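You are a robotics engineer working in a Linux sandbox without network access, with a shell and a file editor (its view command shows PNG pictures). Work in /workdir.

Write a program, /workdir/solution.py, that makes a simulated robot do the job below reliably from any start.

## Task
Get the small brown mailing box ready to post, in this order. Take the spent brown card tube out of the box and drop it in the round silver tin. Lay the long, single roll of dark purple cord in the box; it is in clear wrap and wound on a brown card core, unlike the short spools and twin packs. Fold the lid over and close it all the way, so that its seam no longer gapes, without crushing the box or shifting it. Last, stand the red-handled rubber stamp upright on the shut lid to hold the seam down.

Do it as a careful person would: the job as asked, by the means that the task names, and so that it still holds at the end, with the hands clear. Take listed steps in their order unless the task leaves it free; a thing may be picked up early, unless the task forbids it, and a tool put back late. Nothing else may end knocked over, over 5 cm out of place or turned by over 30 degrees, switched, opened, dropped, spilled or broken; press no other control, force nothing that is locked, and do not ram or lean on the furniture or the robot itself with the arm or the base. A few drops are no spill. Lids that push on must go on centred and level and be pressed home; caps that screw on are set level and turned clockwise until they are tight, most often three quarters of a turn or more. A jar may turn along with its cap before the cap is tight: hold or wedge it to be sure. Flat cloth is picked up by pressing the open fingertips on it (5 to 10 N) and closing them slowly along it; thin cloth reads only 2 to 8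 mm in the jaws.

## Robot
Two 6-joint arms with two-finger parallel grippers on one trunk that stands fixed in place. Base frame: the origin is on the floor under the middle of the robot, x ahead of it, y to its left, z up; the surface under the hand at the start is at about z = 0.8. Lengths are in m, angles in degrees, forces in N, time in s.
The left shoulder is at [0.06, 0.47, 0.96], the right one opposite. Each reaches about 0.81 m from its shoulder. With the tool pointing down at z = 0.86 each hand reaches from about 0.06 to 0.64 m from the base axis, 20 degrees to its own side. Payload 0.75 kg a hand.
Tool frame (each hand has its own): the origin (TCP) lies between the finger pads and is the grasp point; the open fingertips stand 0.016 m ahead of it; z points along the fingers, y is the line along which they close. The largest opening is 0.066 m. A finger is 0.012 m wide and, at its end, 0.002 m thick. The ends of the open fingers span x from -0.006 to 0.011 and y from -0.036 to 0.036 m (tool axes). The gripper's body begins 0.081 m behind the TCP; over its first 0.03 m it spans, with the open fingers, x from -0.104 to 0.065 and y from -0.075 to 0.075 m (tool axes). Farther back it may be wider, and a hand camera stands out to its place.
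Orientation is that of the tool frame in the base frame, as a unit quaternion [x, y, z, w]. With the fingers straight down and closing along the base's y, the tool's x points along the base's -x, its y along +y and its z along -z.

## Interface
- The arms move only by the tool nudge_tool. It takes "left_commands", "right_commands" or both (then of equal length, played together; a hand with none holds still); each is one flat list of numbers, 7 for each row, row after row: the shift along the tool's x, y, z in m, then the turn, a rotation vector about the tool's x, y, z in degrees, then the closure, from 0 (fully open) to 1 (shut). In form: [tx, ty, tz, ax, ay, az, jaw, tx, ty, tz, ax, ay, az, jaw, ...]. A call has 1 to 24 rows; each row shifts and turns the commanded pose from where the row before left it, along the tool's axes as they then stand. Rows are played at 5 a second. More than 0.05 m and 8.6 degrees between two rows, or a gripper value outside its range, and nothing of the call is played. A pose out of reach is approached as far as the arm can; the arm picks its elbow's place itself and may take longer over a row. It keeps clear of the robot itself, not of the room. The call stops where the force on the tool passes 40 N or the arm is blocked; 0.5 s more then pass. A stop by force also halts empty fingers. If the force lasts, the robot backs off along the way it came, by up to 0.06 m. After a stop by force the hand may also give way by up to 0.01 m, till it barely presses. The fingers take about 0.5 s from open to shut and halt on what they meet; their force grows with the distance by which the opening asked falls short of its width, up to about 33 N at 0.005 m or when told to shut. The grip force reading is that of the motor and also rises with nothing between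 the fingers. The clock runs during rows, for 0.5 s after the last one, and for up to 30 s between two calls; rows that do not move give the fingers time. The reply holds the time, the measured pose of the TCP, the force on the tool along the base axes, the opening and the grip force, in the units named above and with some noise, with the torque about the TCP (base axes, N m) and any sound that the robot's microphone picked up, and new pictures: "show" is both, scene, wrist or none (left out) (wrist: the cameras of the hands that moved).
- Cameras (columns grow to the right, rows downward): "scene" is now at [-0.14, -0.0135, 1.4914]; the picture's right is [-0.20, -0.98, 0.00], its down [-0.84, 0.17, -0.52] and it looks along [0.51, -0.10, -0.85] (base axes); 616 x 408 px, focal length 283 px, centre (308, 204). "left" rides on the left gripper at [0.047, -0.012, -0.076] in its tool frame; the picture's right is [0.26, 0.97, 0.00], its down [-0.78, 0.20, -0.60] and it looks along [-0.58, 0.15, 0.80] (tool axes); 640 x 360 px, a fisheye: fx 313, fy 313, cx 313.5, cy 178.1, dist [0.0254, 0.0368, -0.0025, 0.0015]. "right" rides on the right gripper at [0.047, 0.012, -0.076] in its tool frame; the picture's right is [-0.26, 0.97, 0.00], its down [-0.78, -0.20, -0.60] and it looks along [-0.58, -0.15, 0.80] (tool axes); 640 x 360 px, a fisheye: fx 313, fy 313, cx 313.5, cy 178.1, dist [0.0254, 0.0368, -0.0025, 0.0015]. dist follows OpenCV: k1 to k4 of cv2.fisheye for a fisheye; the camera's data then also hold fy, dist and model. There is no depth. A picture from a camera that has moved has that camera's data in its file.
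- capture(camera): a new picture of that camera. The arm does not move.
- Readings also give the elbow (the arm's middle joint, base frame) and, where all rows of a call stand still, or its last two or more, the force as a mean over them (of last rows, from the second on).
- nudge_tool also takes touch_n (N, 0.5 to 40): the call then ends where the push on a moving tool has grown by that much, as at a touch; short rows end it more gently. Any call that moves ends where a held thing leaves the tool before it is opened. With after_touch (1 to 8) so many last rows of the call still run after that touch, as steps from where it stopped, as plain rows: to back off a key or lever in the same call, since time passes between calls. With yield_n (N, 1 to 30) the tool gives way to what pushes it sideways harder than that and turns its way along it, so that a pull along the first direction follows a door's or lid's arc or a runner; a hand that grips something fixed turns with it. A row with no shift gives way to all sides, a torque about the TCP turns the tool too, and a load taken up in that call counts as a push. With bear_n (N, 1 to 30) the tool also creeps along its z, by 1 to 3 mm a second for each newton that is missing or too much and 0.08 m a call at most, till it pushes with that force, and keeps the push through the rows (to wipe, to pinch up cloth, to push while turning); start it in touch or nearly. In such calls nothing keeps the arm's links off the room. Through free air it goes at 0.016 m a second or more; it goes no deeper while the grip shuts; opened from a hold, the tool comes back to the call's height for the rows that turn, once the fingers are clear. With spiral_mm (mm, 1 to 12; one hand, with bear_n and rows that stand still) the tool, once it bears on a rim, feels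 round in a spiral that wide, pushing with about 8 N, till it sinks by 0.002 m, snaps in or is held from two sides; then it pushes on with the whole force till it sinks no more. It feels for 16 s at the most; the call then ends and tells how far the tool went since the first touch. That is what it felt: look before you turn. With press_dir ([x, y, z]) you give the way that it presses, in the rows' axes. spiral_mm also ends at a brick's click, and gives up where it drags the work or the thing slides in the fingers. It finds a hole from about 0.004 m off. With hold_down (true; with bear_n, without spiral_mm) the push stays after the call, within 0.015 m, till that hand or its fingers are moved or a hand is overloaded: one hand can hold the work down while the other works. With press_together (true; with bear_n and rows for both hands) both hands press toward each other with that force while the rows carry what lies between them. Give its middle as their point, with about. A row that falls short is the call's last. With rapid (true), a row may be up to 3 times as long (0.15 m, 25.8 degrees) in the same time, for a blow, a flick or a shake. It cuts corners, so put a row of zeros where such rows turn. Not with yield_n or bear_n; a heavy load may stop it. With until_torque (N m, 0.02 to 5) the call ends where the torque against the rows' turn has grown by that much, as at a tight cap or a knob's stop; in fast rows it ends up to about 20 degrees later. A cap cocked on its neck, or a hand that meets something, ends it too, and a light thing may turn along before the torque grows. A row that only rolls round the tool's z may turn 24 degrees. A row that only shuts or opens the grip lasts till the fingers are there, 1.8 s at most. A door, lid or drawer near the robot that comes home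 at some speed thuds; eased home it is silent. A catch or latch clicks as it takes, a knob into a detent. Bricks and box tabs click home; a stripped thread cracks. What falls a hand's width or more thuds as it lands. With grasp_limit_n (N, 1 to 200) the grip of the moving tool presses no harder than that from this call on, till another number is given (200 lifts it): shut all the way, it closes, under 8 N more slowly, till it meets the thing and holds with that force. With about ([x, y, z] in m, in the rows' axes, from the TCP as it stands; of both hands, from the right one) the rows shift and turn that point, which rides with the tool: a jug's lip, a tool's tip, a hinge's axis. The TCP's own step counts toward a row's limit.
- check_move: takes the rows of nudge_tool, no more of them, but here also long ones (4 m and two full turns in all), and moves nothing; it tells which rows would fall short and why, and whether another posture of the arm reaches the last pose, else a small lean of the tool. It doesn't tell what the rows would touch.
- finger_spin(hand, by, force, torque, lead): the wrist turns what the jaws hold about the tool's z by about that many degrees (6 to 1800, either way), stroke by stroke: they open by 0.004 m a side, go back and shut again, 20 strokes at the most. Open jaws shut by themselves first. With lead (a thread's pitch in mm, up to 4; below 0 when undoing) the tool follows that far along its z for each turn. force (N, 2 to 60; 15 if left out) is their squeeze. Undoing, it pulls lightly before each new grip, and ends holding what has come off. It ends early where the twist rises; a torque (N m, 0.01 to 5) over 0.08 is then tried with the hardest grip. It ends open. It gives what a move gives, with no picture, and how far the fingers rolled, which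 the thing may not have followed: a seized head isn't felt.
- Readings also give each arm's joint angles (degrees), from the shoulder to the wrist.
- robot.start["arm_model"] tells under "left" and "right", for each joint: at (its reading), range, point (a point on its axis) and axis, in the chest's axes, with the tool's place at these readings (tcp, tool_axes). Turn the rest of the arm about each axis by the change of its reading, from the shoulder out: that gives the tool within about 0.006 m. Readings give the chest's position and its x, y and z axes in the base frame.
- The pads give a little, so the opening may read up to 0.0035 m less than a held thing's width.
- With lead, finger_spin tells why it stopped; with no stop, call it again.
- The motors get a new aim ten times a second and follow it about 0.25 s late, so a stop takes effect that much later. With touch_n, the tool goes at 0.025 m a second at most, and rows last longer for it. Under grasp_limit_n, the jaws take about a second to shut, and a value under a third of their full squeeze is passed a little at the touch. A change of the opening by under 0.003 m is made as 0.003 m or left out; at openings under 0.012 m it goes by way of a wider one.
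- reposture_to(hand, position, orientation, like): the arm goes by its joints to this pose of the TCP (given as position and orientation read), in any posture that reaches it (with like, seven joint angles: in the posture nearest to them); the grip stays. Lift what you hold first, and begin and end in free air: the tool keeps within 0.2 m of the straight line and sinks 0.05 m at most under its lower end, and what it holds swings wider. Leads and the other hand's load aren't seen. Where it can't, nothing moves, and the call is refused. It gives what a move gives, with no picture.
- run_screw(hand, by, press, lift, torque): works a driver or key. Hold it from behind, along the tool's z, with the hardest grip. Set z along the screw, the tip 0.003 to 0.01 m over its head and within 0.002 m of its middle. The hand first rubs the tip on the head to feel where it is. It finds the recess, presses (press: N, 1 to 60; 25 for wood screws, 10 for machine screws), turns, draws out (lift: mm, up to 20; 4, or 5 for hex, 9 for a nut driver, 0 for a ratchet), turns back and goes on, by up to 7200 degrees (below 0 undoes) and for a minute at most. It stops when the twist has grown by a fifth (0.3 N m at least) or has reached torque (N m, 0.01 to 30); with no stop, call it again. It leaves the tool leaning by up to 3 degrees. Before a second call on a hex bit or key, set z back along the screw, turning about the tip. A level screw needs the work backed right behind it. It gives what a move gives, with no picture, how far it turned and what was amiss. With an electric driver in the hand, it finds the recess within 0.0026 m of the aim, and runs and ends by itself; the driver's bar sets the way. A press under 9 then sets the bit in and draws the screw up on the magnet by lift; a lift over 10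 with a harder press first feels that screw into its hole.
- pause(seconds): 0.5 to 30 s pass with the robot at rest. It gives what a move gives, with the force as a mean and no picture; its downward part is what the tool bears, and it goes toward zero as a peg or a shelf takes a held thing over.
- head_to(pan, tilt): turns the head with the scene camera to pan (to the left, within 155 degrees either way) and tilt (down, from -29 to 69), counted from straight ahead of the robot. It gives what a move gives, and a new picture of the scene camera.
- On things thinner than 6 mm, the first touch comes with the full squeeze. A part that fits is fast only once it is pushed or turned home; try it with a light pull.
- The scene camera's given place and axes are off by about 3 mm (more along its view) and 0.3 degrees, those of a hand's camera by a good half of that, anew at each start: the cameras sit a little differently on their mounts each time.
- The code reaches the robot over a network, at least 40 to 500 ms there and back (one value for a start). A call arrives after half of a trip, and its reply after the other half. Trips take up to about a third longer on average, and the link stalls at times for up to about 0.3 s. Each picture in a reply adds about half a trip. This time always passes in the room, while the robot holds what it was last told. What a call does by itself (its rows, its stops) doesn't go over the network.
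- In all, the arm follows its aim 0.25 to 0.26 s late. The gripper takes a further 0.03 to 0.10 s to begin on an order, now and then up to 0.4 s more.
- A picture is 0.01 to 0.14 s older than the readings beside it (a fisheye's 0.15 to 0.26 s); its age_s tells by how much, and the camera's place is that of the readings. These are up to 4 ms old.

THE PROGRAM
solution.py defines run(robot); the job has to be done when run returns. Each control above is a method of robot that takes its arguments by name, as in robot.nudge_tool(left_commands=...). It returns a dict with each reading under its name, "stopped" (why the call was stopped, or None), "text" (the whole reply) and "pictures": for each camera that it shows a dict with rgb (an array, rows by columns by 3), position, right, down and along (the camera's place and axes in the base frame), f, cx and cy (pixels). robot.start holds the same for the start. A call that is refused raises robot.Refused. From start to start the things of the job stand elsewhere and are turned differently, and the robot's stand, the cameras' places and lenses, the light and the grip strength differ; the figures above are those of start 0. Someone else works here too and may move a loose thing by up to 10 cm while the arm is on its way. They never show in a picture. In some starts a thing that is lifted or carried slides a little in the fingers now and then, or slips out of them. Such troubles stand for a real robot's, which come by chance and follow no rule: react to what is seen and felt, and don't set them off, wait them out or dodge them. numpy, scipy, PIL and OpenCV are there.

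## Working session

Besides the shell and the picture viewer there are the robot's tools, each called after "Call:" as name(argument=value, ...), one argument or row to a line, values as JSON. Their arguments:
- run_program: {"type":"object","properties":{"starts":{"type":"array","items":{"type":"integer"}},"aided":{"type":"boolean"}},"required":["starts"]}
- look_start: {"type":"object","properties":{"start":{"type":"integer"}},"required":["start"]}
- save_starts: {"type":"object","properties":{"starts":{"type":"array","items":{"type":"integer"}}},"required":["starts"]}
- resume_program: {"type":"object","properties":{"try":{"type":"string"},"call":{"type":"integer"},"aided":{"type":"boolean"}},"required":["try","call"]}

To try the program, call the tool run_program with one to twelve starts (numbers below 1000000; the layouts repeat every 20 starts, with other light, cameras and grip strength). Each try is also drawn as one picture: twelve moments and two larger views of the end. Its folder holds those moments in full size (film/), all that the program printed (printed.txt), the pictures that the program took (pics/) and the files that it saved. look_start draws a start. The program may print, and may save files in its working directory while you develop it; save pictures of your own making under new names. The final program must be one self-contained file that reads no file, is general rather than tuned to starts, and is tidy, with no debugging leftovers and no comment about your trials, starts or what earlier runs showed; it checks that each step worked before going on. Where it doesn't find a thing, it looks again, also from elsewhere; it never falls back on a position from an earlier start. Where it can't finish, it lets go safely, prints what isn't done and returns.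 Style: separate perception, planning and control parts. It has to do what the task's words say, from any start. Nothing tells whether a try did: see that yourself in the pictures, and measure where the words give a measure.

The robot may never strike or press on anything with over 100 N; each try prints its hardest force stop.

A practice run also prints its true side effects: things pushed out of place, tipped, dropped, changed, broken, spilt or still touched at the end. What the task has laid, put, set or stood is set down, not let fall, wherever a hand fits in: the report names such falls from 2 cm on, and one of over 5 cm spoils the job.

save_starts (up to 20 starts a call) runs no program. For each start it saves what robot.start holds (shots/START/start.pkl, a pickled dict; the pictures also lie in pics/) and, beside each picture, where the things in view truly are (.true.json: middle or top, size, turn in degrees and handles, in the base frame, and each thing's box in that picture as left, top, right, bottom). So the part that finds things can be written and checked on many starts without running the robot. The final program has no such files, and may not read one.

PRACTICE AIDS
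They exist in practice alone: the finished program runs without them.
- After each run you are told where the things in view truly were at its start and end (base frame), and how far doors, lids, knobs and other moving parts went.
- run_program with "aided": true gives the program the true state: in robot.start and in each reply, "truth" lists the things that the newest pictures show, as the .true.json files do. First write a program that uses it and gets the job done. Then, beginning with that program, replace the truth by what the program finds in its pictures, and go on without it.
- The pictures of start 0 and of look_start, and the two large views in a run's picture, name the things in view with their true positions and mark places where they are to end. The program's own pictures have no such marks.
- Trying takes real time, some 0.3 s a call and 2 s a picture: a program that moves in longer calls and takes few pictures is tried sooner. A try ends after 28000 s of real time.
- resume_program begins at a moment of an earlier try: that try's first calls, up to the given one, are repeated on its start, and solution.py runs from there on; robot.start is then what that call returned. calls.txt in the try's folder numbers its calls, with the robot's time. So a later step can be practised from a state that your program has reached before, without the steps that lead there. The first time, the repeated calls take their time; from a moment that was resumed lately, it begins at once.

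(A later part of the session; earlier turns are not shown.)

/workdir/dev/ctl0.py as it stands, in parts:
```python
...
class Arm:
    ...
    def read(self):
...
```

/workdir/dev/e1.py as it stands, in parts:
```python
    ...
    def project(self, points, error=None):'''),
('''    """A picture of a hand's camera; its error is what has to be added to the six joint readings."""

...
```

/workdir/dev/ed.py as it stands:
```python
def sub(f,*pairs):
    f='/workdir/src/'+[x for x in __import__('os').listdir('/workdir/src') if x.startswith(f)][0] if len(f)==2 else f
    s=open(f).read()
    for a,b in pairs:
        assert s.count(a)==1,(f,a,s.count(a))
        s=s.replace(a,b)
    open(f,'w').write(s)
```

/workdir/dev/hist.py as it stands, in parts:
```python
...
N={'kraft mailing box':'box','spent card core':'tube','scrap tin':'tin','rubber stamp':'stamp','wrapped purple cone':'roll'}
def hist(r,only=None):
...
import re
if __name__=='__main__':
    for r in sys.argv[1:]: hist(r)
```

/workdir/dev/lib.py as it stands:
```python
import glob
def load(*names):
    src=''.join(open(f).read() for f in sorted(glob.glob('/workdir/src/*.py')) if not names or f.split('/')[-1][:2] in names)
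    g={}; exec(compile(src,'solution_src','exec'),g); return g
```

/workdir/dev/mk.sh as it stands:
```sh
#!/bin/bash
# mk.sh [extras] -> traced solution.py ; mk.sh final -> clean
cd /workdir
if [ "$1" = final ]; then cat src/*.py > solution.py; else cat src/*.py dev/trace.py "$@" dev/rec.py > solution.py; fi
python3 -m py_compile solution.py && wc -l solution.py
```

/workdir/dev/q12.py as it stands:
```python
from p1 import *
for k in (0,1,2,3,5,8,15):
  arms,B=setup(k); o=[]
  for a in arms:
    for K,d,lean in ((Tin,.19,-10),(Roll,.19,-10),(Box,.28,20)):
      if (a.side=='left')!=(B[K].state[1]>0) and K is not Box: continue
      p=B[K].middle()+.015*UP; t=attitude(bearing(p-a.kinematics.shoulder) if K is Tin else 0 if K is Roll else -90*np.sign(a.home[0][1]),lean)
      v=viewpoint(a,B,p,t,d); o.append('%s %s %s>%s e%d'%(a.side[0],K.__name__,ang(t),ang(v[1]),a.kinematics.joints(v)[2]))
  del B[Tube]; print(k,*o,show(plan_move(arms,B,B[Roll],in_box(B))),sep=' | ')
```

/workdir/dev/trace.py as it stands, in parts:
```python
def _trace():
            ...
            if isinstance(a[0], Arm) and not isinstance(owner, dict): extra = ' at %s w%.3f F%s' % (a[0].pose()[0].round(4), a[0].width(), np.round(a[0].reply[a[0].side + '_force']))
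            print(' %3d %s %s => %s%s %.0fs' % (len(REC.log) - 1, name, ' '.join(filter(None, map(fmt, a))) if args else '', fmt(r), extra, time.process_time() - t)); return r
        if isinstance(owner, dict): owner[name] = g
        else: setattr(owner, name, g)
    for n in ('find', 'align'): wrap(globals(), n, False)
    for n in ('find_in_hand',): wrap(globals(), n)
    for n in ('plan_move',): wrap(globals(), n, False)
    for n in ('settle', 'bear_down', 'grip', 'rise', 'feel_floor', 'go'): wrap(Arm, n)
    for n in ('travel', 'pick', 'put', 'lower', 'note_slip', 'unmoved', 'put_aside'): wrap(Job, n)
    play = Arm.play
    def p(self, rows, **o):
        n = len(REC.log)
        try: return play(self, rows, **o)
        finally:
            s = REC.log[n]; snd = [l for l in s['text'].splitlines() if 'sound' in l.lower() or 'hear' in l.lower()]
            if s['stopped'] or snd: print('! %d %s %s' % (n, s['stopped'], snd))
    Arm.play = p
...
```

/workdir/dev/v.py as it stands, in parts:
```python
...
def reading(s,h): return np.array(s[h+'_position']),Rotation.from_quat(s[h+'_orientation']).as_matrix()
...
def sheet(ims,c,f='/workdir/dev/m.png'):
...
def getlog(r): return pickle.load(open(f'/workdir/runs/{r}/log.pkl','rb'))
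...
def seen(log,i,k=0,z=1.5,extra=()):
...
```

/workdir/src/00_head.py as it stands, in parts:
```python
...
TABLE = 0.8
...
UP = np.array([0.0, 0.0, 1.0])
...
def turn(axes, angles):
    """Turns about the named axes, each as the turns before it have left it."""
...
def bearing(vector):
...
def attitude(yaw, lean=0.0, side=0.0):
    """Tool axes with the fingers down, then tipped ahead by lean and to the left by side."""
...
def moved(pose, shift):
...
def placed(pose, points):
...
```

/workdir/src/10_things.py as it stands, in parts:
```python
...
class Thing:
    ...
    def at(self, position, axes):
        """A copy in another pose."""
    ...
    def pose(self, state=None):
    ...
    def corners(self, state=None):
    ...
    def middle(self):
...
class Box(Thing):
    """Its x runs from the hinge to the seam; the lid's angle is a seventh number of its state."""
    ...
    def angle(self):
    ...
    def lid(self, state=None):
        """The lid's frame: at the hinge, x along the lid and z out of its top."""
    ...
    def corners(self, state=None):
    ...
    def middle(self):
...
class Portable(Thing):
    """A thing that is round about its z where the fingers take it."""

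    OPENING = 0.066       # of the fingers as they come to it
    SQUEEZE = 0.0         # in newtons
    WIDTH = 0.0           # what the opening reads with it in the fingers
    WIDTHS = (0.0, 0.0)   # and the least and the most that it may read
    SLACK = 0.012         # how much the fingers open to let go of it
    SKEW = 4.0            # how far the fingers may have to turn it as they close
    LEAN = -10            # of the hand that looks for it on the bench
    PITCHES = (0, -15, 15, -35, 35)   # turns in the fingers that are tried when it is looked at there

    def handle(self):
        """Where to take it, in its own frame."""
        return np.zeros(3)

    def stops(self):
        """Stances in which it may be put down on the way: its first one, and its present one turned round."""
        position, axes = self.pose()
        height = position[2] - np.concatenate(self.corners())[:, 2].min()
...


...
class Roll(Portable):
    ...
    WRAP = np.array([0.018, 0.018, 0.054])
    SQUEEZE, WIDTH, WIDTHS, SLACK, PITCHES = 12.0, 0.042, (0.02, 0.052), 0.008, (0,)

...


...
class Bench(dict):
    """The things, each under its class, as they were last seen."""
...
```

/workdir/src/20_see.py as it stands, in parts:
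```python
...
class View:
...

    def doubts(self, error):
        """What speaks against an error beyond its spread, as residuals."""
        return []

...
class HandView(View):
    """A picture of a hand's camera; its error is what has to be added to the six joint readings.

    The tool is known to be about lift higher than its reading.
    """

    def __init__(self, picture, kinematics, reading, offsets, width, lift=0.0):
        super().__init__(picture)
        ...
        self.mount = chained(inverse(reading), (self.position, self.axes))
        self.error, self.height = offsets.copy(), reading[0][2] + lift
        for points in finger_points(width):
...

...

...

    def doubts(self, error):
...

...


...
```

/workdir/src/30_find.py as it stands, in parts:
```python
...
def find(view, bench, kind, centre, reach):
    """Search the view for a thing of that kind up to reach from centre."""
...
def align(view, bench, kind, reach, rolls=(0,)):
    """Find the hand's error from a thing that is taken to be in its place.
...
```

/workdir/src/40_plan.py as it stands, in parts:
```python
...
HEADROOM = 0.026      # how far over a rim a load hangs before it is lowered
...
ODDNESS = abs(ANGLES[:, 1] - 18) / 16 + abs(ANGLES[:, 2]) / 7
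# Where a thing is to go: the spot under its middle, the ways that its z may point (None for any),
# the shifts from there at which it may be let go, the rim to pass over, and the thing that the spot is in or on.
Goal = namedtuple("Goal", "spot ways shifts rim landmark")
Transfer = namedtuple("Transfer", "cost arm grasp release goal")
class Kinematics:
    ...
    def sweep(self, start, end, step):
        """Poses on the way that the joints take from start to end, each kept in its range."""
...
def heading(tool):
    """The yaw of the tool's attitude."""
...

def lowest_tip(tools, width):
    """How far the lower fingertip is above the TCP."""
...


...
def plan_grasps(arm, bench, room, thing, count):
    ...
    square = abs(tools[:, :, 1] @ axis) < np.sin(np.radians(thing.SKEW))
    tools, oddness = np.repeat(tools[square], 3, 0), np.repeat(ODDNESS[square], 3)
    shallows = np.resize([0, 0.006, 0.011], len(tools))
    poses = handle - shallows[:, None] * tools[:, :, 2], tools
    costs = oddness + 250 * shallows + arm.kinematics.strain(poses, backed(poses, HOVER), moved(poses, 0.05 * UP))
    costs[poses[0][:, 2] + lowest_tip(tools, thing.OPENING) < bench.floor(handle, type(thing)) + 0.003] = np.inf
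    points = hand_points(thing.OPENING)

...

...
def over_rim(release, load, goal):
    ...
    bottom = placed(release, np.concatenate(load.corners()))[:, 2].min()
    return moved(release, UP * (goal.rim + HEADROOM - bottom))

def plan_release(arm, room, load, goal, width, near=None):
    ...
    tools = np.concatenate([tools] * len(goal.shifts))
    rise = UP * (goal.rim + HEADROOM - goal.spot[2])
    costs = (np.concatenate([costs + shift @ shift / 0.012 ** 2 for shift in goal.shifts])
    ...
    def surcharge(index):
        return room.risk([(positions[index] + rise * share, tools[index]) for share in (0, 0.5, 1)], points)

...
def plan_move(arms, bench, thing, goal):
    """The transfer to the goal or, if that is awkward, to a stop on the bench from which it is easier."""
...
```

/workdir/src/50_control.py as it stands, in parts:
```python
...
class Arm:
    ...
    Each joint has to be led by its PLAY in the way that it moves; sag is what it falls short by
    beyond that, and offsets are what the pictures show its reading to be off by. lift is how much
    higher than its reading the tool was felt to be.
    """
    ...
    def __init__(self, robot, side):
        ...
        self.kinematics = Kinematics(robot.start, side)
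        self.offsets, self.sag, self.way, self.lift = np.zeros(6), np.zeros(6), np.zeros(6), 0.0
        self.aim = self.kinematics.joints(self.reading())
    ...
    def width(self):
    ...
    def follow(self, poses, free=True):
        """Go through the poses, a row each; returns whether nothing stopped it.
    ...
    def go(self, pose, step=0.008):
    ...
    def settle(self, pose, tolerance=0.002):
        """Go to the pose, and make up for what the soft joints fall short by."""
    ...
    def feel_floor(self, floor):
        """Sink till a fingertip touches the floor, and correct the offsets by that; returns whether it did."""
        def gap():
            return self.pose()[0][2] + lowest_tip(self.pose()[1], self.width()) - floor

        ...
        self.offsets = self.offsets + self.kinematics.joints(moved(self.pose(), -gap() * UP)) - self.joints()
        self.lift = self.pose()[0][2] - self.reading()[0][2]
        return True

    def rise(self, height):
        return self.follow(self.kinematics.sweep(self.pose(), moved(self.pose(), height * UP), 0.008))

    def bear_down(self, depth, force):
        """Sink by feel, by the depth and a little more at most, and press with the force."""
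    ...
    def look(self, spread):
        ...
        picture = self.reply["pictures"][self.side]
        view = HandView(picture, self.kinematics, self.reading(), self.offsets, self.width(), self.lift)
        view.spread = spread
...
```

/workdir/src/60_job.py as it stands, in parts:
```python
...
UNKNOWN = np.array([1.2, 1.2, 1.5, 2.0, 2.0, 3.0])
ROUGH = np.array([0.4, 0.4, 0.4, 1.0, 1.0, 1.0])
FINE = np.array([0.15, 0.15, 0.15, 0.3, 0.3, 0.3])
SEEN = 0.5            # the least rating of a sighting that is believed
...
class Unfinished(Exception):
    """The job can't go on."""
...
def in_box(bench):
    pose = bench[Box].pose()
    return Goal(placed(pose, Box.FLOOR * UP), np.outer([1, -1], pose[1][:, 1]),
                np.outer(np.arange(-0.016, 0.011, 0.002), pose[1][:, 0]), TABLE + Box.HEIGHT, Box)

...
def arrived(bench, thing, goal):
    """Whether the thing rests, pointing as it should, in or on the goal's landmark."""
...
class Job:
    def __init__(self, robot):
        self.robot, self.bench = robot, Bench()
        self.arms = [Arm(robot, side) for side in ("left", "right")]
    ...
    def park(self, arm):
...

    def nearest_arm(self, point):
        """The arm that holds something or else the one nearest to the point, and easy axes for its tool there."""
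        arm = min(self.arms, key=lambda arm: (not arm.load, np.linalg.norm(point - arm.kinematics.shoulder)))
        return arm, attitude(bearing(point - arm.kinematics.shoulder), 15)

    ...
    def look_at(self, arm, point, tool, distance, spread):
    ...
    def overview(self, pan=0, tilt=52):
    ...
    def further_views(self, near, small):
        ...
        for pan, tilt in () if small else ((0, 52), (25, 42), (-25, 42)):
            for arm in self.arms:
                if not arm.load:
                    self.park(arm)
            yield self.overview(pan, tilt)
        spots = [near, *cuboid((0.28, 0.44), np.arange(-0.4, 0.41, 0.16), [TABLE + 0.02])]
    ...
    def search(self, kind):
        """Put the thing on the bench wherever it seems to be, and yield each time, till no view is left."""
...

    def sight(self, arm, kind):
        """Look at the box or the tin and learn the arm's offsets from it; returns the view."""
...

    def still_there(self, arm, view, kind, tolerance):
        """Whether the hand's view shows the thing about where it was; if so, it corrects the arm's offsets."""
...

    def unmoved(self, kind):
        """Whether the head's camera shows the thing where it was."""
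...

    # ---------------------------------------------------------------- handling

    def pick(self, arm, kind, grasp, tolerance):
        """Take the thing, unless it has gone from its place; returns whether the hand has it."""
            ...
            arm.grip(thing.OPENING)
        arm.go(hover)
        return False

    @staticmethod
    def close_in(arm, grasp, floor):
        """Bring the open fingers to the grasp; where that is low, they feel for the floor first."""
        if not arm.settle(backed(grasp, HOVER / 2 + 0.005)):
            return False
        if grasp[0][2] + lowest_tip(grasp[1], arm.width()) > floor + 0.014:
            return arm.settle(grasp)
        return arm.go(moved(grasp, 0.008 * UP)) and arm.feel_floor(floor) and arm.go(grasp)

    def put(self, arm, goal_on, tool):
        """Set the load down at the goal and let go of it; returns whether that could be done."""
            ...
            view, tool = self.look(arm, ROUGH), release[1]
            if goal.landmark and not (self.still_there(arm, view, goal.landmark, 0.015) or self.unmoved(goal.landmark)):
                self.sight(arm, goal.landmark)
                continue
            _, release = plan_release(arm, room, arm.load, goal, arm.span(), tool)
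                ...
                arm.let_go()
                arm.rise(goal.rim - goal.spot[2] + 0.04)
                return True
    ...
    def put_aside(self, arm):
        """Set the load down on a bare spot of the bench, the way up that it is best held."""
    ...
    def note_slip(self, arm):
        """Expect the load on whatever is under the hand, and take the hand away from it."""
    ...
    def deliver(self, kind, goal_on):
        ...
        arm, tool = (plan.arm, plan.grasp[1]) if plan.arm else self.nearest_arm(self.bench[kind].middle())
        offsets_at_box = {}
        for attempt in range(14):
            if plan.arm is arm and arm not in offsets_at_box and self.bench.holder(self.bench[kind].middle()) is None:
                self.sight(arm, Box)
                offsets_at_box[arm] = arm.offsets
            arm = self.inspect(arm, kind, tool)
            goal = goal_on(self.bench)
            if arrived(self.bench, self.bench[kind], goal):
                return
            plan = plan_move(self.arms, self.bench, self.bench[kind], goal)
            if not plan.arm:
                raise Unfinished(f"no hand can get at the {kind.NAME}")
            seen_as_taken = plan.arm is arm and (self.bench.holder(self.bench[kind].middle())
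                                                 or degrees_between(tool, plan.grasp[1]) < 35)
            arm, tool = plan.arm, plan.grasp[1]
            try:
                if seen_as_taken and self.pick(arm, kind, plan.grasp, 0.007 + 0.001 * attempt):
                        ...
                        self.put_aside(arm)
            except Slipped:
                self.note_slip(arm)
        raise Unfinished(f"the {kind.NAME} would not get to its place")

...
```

```bash
cd /workdir/dev && cat > e4.py <<'E'
from ed import sub
sub('10',
('''    LEAN = -10 ''','''    SHALLOWS = (0, 0.006, 0.011)      # how far short of its handle the fingers may take it
    LEAN = -10 '''),
('''WIDTHS, SLACK, PITCHES = 12.0, 0.042, (0.02, 0.052), 0.008, (0,)''','''WIDTHS, SLACK = 12.0, 0.043, (0.02, 0.052), 0.007
    SHALLOWS = (0.006,)
    PITCHES = ()          # from so close, the glare on the wrap hides its ends'''))
sub('40',
('''the rim to pass over, and the thing that the spot is in or on.
Goal = namedtuple("Goal", "spot ways shifts rim landmark")''','''the rim to pass over, the thing that the spot is in or on,
# and the way out from there for each metre of height.
Goal = namedtuple("Goal", "spot ways shifts rim landmark exit", defaults=(UP,))'''),
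('''    tools, oddness = np.repeat(tools[square], 3, 0), np.repeat(ODDNESS[square], 3)
    shallows = np.resize([0, 0.006, 0.011], len(tools))''','''    tools, oddness = (np.repeat(values[square], len(thing.SHALLOWS), 0) for values in (tools, ODDNESS))
    shallows = np.resize(thing.SHALLOWS, len(tools))'''),
('type(thing)) + 0.003] = np.inf','type(thing)) + 0.001] = np.inf'),
('''    return moved(release, UP * (goal.rim + HEADROOM - bottom))''','''    return moved(release, goal.exit * (goal.rim + HEADROOM - bottom))'''),
('''    rise = UP * (goal.rim''','''    rise = goal.exit * (goal.rim'''),
('for share in (0, 0.5, 1)], points)','for share in (0, 0.3, 0.6, 1)], points)'))
sub('50',
('''    def rise(self, height):
        return self.follow(self.kinematics.sweep(self.pose(), moved(self.pose(), height * UP), 0.008))''','''    def rise(self, height, way=UP):
        return self.follow(self.kinematics.sweep(self.pose(), moved(self.pose(), height * way), 0.008))'''))
sub('60',
('''    pose = bench[Box].pose()
    return Goal(placed(pose, Box.FLOOR * UP), np.outer([1, -1], pose[1][:, 1]),
                np.outer(np.arange(-0.016, 0.011, 0.002), pose[1][:, 0]), TABLE + Box.HEIGHT, Box)''','''    """The hand goes in and out at a slant, to get under the flap of the open lid."""
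    position, (ahead, across, _) = bench[Box].pose()[0], bench[Box].pose()[1].T
    return Goal(position + (Box.FLOOR + 0.002) * UP, np.outer([1, -1], across),
                np.outer(np.arange(-0.012, 0.007, 0.002), ahead), TABLE + Box.HEIGHT, Box, UP + 0.3 * ahead)'''),
('''            for arm in self.arms:
                if not arm.load:
                    self.park(arm)
            yield self.overview(pan, tilt)''','''            for arm in self.arms:
                self.park(arm)
            yield self.overview(pan, tilt)'''),
('''    def sight(self, arm, kind):''','''    def has_moved(self, kind):
        """Whether the head's camera finds the box or the tin in a new place; if so, the bench is updated."""
        before = self.bench[kind]
        sighting = find(self.overview(), self.bench, kind, before.middle(), 0.03)
        if sighting.rating < SEEN:
            next(self.search(kind))
        elif np.linalg.norm(np.mean(sighting.thing.corners()[0] - before.corners()[0], 0)) > 0.004:
            self.bench[kind] = before.at(*sighting.thing.pose())
        return self.bench[kind] is not before

    def calibrate(self, arm):
        """Look at the box from the head and from the hand, which gives the arm's offsets; returns the hand's view."""
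        hints = self.search(Box)
        for _ in range(6):
            across = self.bench[Box].pose()[1][:, 1] * -arm.home[0][1]
            view = self.look_at(arm, self.bench[Box].middle() + 0.015 * UP, attitude(bearing(across), 20), 0.28, UNKNOWN)
            if self.has_moved(Box):
                continue
            sighting = align(view, self.bench, Box, 0.03, (-4, 0, 4) if arm.offsets.any() else (-8, -4, 0, 4, 8))
            if sighting.rating > SEEN:
                self.bench[Box], arm.offsets = sighting.thing, sighting.error
                view.error, view.spread = sighting.error, FINE / 3
                return view
            next(hints)
        raise Unfinished("the mailing box can't be made out")

    def sight(self, arm, kind):'''))
s=open('/workdir/src/60_job.py').read()
a=s.index('    def sight(self, arm, kind):'); b=s.index('    def still_there')
s=s[:a]+'''    def close_view(self, arm, kind, tool):
        """The hand's view of the place where the thing is thought to be."""
        point = self.bench[kind].middle()
        holder = self.bench.holder(point)
        if holder is Box:
            return self.calibrate(arm)
        if holder is Tin:
            point, tool = self.bench[Tin].middle(), self.easy_tool(arm, point)
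        view = self.look_at(arm, point, attitude(heading(tool), kind.LEAN), 0.19, FINE)
        if holder is Tin:
            sighting = find(view, self.bench, Tin, point, 0.05)
            if sighting.rating > SEEN:
                self.bench[Tin], view.error, view.spread = sighting.thing, sighting.error, FINE / 3
        return view

    def inspect(self, arm, kind, tool):
        """Find a portable thing from close by; returns the arm that saw it."""
        hints = self.search(kind)
        while True:
            sighting = find(self.close_view(arm, kind, tool), self.bench, kind, self.bench[kind].middle(), 0.13)
            if sighting.rating > SEEN:
                self.bench[kind] = sighting.thing
                return arm
            next(hints)
            arm, tool = self.nearest_arm(self.bench[kind].middle())

'''+s[b:]
a=s.index('    def unmoved'); b=s.index('    # ---------------------------------------------------------------- handling')
s=s[:a]+s[b:]
open('/workdir/src/60_job.py','w').write(s)
sub('60',
('''    def nearest_arm(self, point):''','''    @staticmethod
    def easy_tool(arm, point):
        return attitude(bearing(point - arm.kinematics.shoulder), 15)

    def nearest_arm(self, point):'''),
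('''return arm, attitude(bearing(point - arm.kinematics.shoulder), 15)''','''return arm, self.easy_tool(arm, point)'''),
('''        """Bring the open fingers to the grasp; where that is low, they feel for the floor first."""''','''        """Bring the open fingers to the grasp; where that is low over the bench, they feel for it first."""'''),
('''        if grasp[0][2] + lowest_tip(grasp[1], arm.width()) > floor + 0.014:''','''        if floor > TABLE or grasp[0][2] + lowest_tip(grasp[1], arm.width()) > TABLE + 0.014:'''),
('''arm.feel_floor(floor) and''','''arm.feel_floor(TABLE) and'''),
('''            if goal.landmark and not (self.still_there(arm, view, goal.landmark, 0.015) or self.unmoved(goal.landmark)):
                self.sight(arm, goal.landmark)
                continue''','''            if goal.landmark and not self.still_there(arm, view, goal.landmark, 0.012) and self.has_moved(goal.landmark):
                continue'''),
('''arm.rise(goal.rim - goal.spot[2] + 0.04)''','''arm.rise(goal.rim - goal.spot[2] + 0.04, goal.exit)'''),
('''        arm.go(hover)
        if not arm.settle(moved(hover, -0.006 * UP)):
            return False
        if goal.shifts[0, 2] > 0:
            arm.go(release, 0.006)
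        else:
            arm.bear_down(arm.pose()[0][2] - release[0][2] + 0.008, 3)
        if arm.pose()[0][2] - release[0][2] < 0.022:
            return True
        arm.go(hover)
        return False
''','''        done = arm.settle(hover, 0.005) and arm.settle(moved(hover, -0.012 * goal.exit))
        if goal.rim > goal.spot[2]:
            done = done and arm.go(release, 0.005)
        elif done:
            arm.bear_down(arm.pose()[0][2] - release[0][2] + 0.008, 3)
        if done and arm.pose()[0][2] - release[0][2] < 0.015:
            return True
        arm.go(hover)
        return False
'''),
('''                self.sight(arm, Box)
                offsets''','''                self.calibrate(arm)
                offsets'''),
('''            self.sight(arm, Box)
''','''            self.calibrate(arm)
'''))
sub('/workdir/dev/trace.py',("'unmoved'","'has_moved'"))
E
python3 e4.py && bash mk.sh && cat >> hist.py <<'E'
def slides(r):
    log=getlog(r); out=[]
    for h in ('left','right'):
        last=None
        for i,s in enumerate(log):
            c=s['call'][1]; jaw=c[h+'_commands'][-1] if h+'_commands' in c else None
            if jaw is not None and jaw<1: last=None
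            if jaw!=1: continue
            p=reading(s,h)
            for t in s.get('truth',[]):
                if t['name'] in N and 'centre' in t and N[t['name']] in('tube','roll','stamp'):
                    q=(t['centre']-p[0])@p[1]*1e3; a=turn('ZY',[t['yaw']+90,t['tilt']])[:,2]@p[1]
                    if np.linalg.norm(q)<45 or (last and last[0]==t['name']):
                        if last and last[0]==t['name'] and np.linalg.norm(q-last[1])>3 and np.linalg.norm(last[1])<45: out.append('%d %s %s>%s'%(i,N[t['name']],last[1].round().astype(int),q.round().astype(int)))
                        last=(t['name'],q)
    print(r,'slides:',re.sub(r' +',' ',' | '.join(out)))
E
python3 - <<'E'
import re
s=open('/workdir/dev/hist.py').read()
m="if __name__=='__main__':\n    for r in sys.argv[1:]: hist(r)\n"
s=s.replace(m,'')+"if __name__=='__main__':\n    for r in sys.argv[2:]:\n        if sys.argv[1]=='slides': slides(r)\n        else: hist(r,None if sys.argv[1]=='all' else sys.argv[1].split(','))\n"
open('/workdir/dev/hist.py','w').write(s)
E
python3 hist.py slides $(cd ../runs; ls -d 01[34]*); python3 q12.py | sed 's/.*|//'; cat > q13.py <<'E'
from v import *
log=getlog('014_start30'); I=[(i,k) for i,s in enumerate(log) for k,x in enumerate(s.get('seen',[])) if x[0]=='find' and x[2] and x[2][0]=='Roll' and i>47 and 'left' in s['pictures']]
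l2=getlog('014_start25'); J=[(i,k) for i,s in enumerate(l2) for k,x in enumerate(s.get('seen',[])) if x[0]=='find' and x[2] and x[2][0]=='Roll' and i>47]
sheet([seen(log,*I[0],1),seen(l2,*J[0],1)],2)
E
python3 q13.py
```

```text
1556 solution.py
013_start1 slides: 82 roll [-12 2 9]>[-11 5 15] | 89 roll [-11 5 16]>[-11 4 -6] | 22 tube [ 6 1 15]>[ 7 0 20]
013_start8 slides: 60 roll [-11 1 2]>[-5 1 2] | 91 stamp [21 4 18]>[12 1 16] | 92 stamp [12 1 16]>[11 -3 15] | 17 tube [ 6 2 19]>[ 4 1 16]
014_start0 slides: 51 roll [-13 1 7]>[-8 0 8] | 20 tube [-4 3 15]>[-4 3 11]
014_start22 slides: 
014_start23 slides: 45 roll [-15 2 5]>[-9 2 6] | 59 roll [-9 2 6]>[-14 1 5]
014_start25 slides: 46 roll [-6 1 2]>[ 4 4 -14]
014_start30 slides: 38 roll [-12 -4 3]>[-17 -3 3] | 44 roll [-17 -3 4]>[ 2 3 -15] | 14 tube [ 6 -2 16]>[ 8 0 19]
014_start35 slides: 45 roll [11 2 5]>[8 0 6] | 46 roll [8 0 6]>[17 -3 3] | 47 roll [17 -3 3]>[18 1 3] | 65 roll [18 2 4]>[10 -5 5] | 66 roll [10 -5 5]>[7 0 4] | 13 tube [ 9 4 26]>[ 1 -2 18]
 10.7 l <0,18,0> -> <-87,19,-8>
 10.7 l <0,18,0> -> <-87,19,-8>
 10.7 l <0,18,0> -> <-87,19,-8>
 10.7 l <0,18,0> -> <-87,19,-8>
 8.7 l <0,10,0> -> <-87,11,-16>
 8.7 l <0,10,0> -> <-87,11,-16>
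 8.7 l <0,10,0> -> <-87,11,-16>
```

View /workdir/dev/m.png

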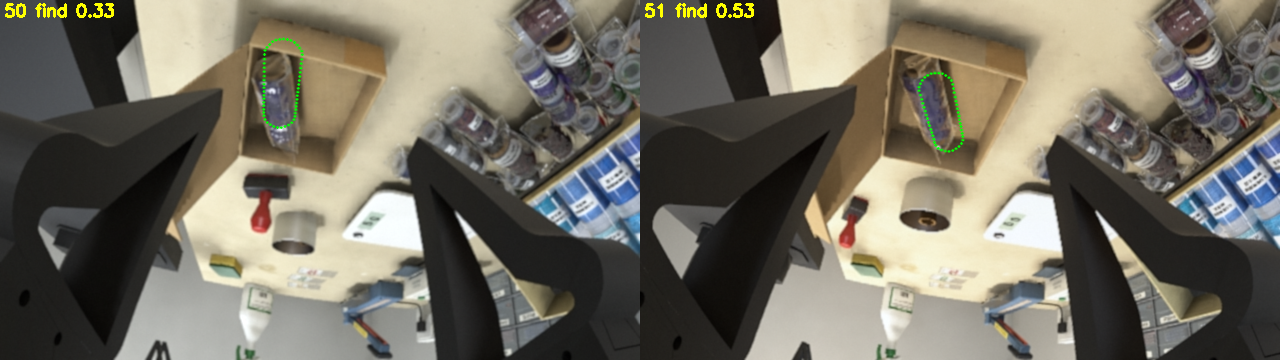

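```bash
cd /workdir/dev && cat > q13.py <<'E'
from v import *
log=getlog('014_start30'); I=[(i,k) for i,s in enumerate(log) for k,x in enumerate(s.get('seen',[])) if x[0]=='find' and x[2] and x[2][0]=='Roll' and i>51]
print([(i,list(log[i]['pictures'])[0][0],round(log[i]['seen'][k][1],2),log[i]['seen'][k][2][1][:2].round(2).tolist()) for i,k in I])
I=[(i,k) for i,k in I if 'scene' not in log[i]['pictures']]
sheet([seen(log,*I[0],1),seen(log,*I[1],1)],2)
E
python3 q13.py
```

```text
[(52, 's', np.float64(-0.05), [0.4, -0.07]), (53, 's', np.float64(0.39), [0.57, 0.23]), (54, 's', np.float64(0.42), [0.57, 0.24]), (56, 'l', np.float64(0.79), [0.37, 0.1]), (58, 'l', np.float64(0.32), [0.37, 0.12]), (60, 'l', np.float64(0.6), [0.38, 0.1]), (62, 'l', np.float64(0.3), [0.37, 0.09]), (64, 'l', np.float64(-0.05), [0.39, -0.06]), (66, 'l', np.float64(0.48), [0.61, 0.2]), (68, 'l', np.float64(-0.04), [0.52, 0.07]), (71, 'r', np.float64(0.26), [0.6, 0.21]), (73, 'r', np.float64(0.76), [0.38, 0.1]), (76, 'l', np.float64(0.24), [0.37, 0.11]), (78, 'l', np.float64(0.21), [0.53, 0.38]), (80, 'l', np.float64(0.24), [0.52, 0.38]), (82, 'r', np.float64(-0.08), [0.51, -0.12]), (84, 'r', np.float64(-0.05), [0.4, -0.06]), (86, 'r', np.float64(-0.05), [0.39, -0.05]), (88, 'r', np.float64(-0.1), [0.57, -0.18])]
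```

View /workdir/dev/m.png

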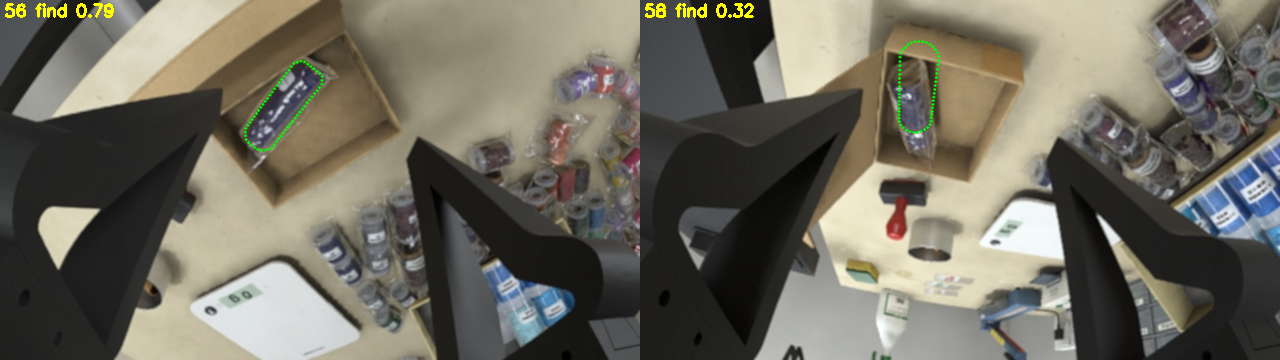

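```bash
cd /workdir/dev && cat > e5.py <<'E'
from ed import sub
s=open('/workdir/src/60_job.py').read()
a=s.index('    def calibrate(self, arm):'); b=s.index('    # ---------------------------------------------------------------- handling')
s=s[:a]+'''    def calibrate(self, arm):
        """Look at the box from the hand and from the head, which gives the arm's offsets and the lid's angle."""
        hints = self.search(Box)
        for _ in range(6):
            point, across = self.bench[Box].middle() + 0.015 * UP, self.bench[Box].pose()[1][:, 1] * -arm.home[0][1]
            view = self.look_at(arm, point, attitude(bearing(across), 20), 0.28, UNKNOWN)
            if self.has_moved(Box):
                continue
            sighting = align(view, self.bench, Box, 0.03, (-8, -4, 0, 4, 8))
            if sighting.rating > SEEN:
                self.bench[Box] = sighting.thing
                arm.offsets = self.calibrations[arm] = sighting.error
                return
            next(hints)
        raise Unfinished("the mailing box can't be made out")

    def still_there(self, arm, view, kind, tolerance):
        """Whether the hand's view shows the thing about where it was; if so, it corrects the arm's offsets."""
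        sighting = align(view, self.bench, kind, 0.015)
        there = sighting.rating > SEEN and np.linalg.norm(view.tool(sighting.error)[0] - view.tool()[0]) < tolerance
        if there:
            arm.offsets = view.error = sighting.error
        return there

    def in_place(self, arm, view, kind):
        """Whether the box or the tin is where it was, as the hand's view or else the head shows it."""
        return self.still_there(arm, view, kind, 0.012) or not self.has_moved(kind)

    def inspect(self, arm, kind, tool):
        """Find a portable thing from close by; returns the arm that saw it."""
        hints = self.search(kind)
        while True:
            if arm not in self.calibrations:
                self.calibrate(arm)
            arm.offsets = self.calibrations[arm]
            point = self.bench[kind].middle()
            holder = self.bench.holder(point)
            target = self.bench[holder or kind].middle()
            view = self.look_at(arm, target, attitude(heading(tool), kind.LEAN), 0.23 if holder is Box else 0.19, ROUGH)
            if holder:
                self.in_place(arm, view, holder)
            view.spread = FINE / 3
            sighting = find(view, self.bench, kind, point, 0.13)
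            if sighting.rating > SEEN:
                self.bench[kind] = sighting.thing
                return arm
            next(hints)
            arm, tool = self.nearest_arm(self.bench[kind].middle())

'''+s[b:]
a=s.index('        offsets_at_box = {}'); b=s.index('            except Slipped:\n                self.note_slip(arm)\n        raise')
s=s[:a]+'''        for attempt in range(14):
            viewer = self.inspect(arm, kind, tool)
            goal = goal_on(self.bench)
            if arrived(self.bench, self.bench[kind], goal):
                return
            plan = plan_move(self.arms, self.bench, self.bench[kind], goal)
            if not plan.arm:
                raise Unfinished(f"no hand can get at the {kind.NAME}")
            arm, tool = plan.arm, plan.grasp[1]
            try:
                if arm is viewer and self.pick(arm, kind, plan.grasp, 0.008 + 0.001 * attempt):
                    arm.offsets, tool = self.calibrations[arm], plan.release[1]
                    if not self.put(arm, goal_on if plan.goal is goal else lambda bench: plan.goal, tool):
                        self.put_aside(arm)
'''+s[b:]
open('/workdir/src/60_job.py','w').write(s)
sub('60',
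('''self.robot, self.bench = robot, Bench()''','''self.robot, self.bench, self.calibrations = robot, Bench(), {}'''),
('''not self.still_there(arm, view, goal.landmark, 0.012) and self.has_moved(goal.landmark):''','''not self.in_place(arm, view, goal.landmark):'''),
('''    @staticmethod
    def easy_tool(arm, point):
        return attitude(bearing(point - arm.kinematics.shoulder), 15)

''',''),
('return arm, self.easy_tool(arm, point)','return arm, attitude(bearing(point - arm.kinematics.shoulder), 15)'))
sub('50',(''' lift is how much
    higher than its reading the tool was felt to be.''',''),(', self.lift = np.zeros(6), np.zeros(6), np.zeros(6), 0.0',' = np.zeros(6), np.zeros(6), np.zeros(6)'),
('''        self.lift = self.pose()[0][2] - self.reading()[0][2]
''',''),('self.width(), self.lift)','self.width())'))
sub('20',('''six joint readings.

    The tool is known to be about lift higher than its reading.
    """''','''six joint readings."""'''),(', width, lift=0.0):',', width):'),('reading[0][2] + lift','reading[0][2]'),
('''    def doubts(self, error):
        return [(''','''    def doubts(self, error):
        """A picture tells the hand's height poorly, while its reading is nearly right."""
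        return [('''))
E
python3 e5.py && bash mk.sh
```

```text
1539 solution.py
```

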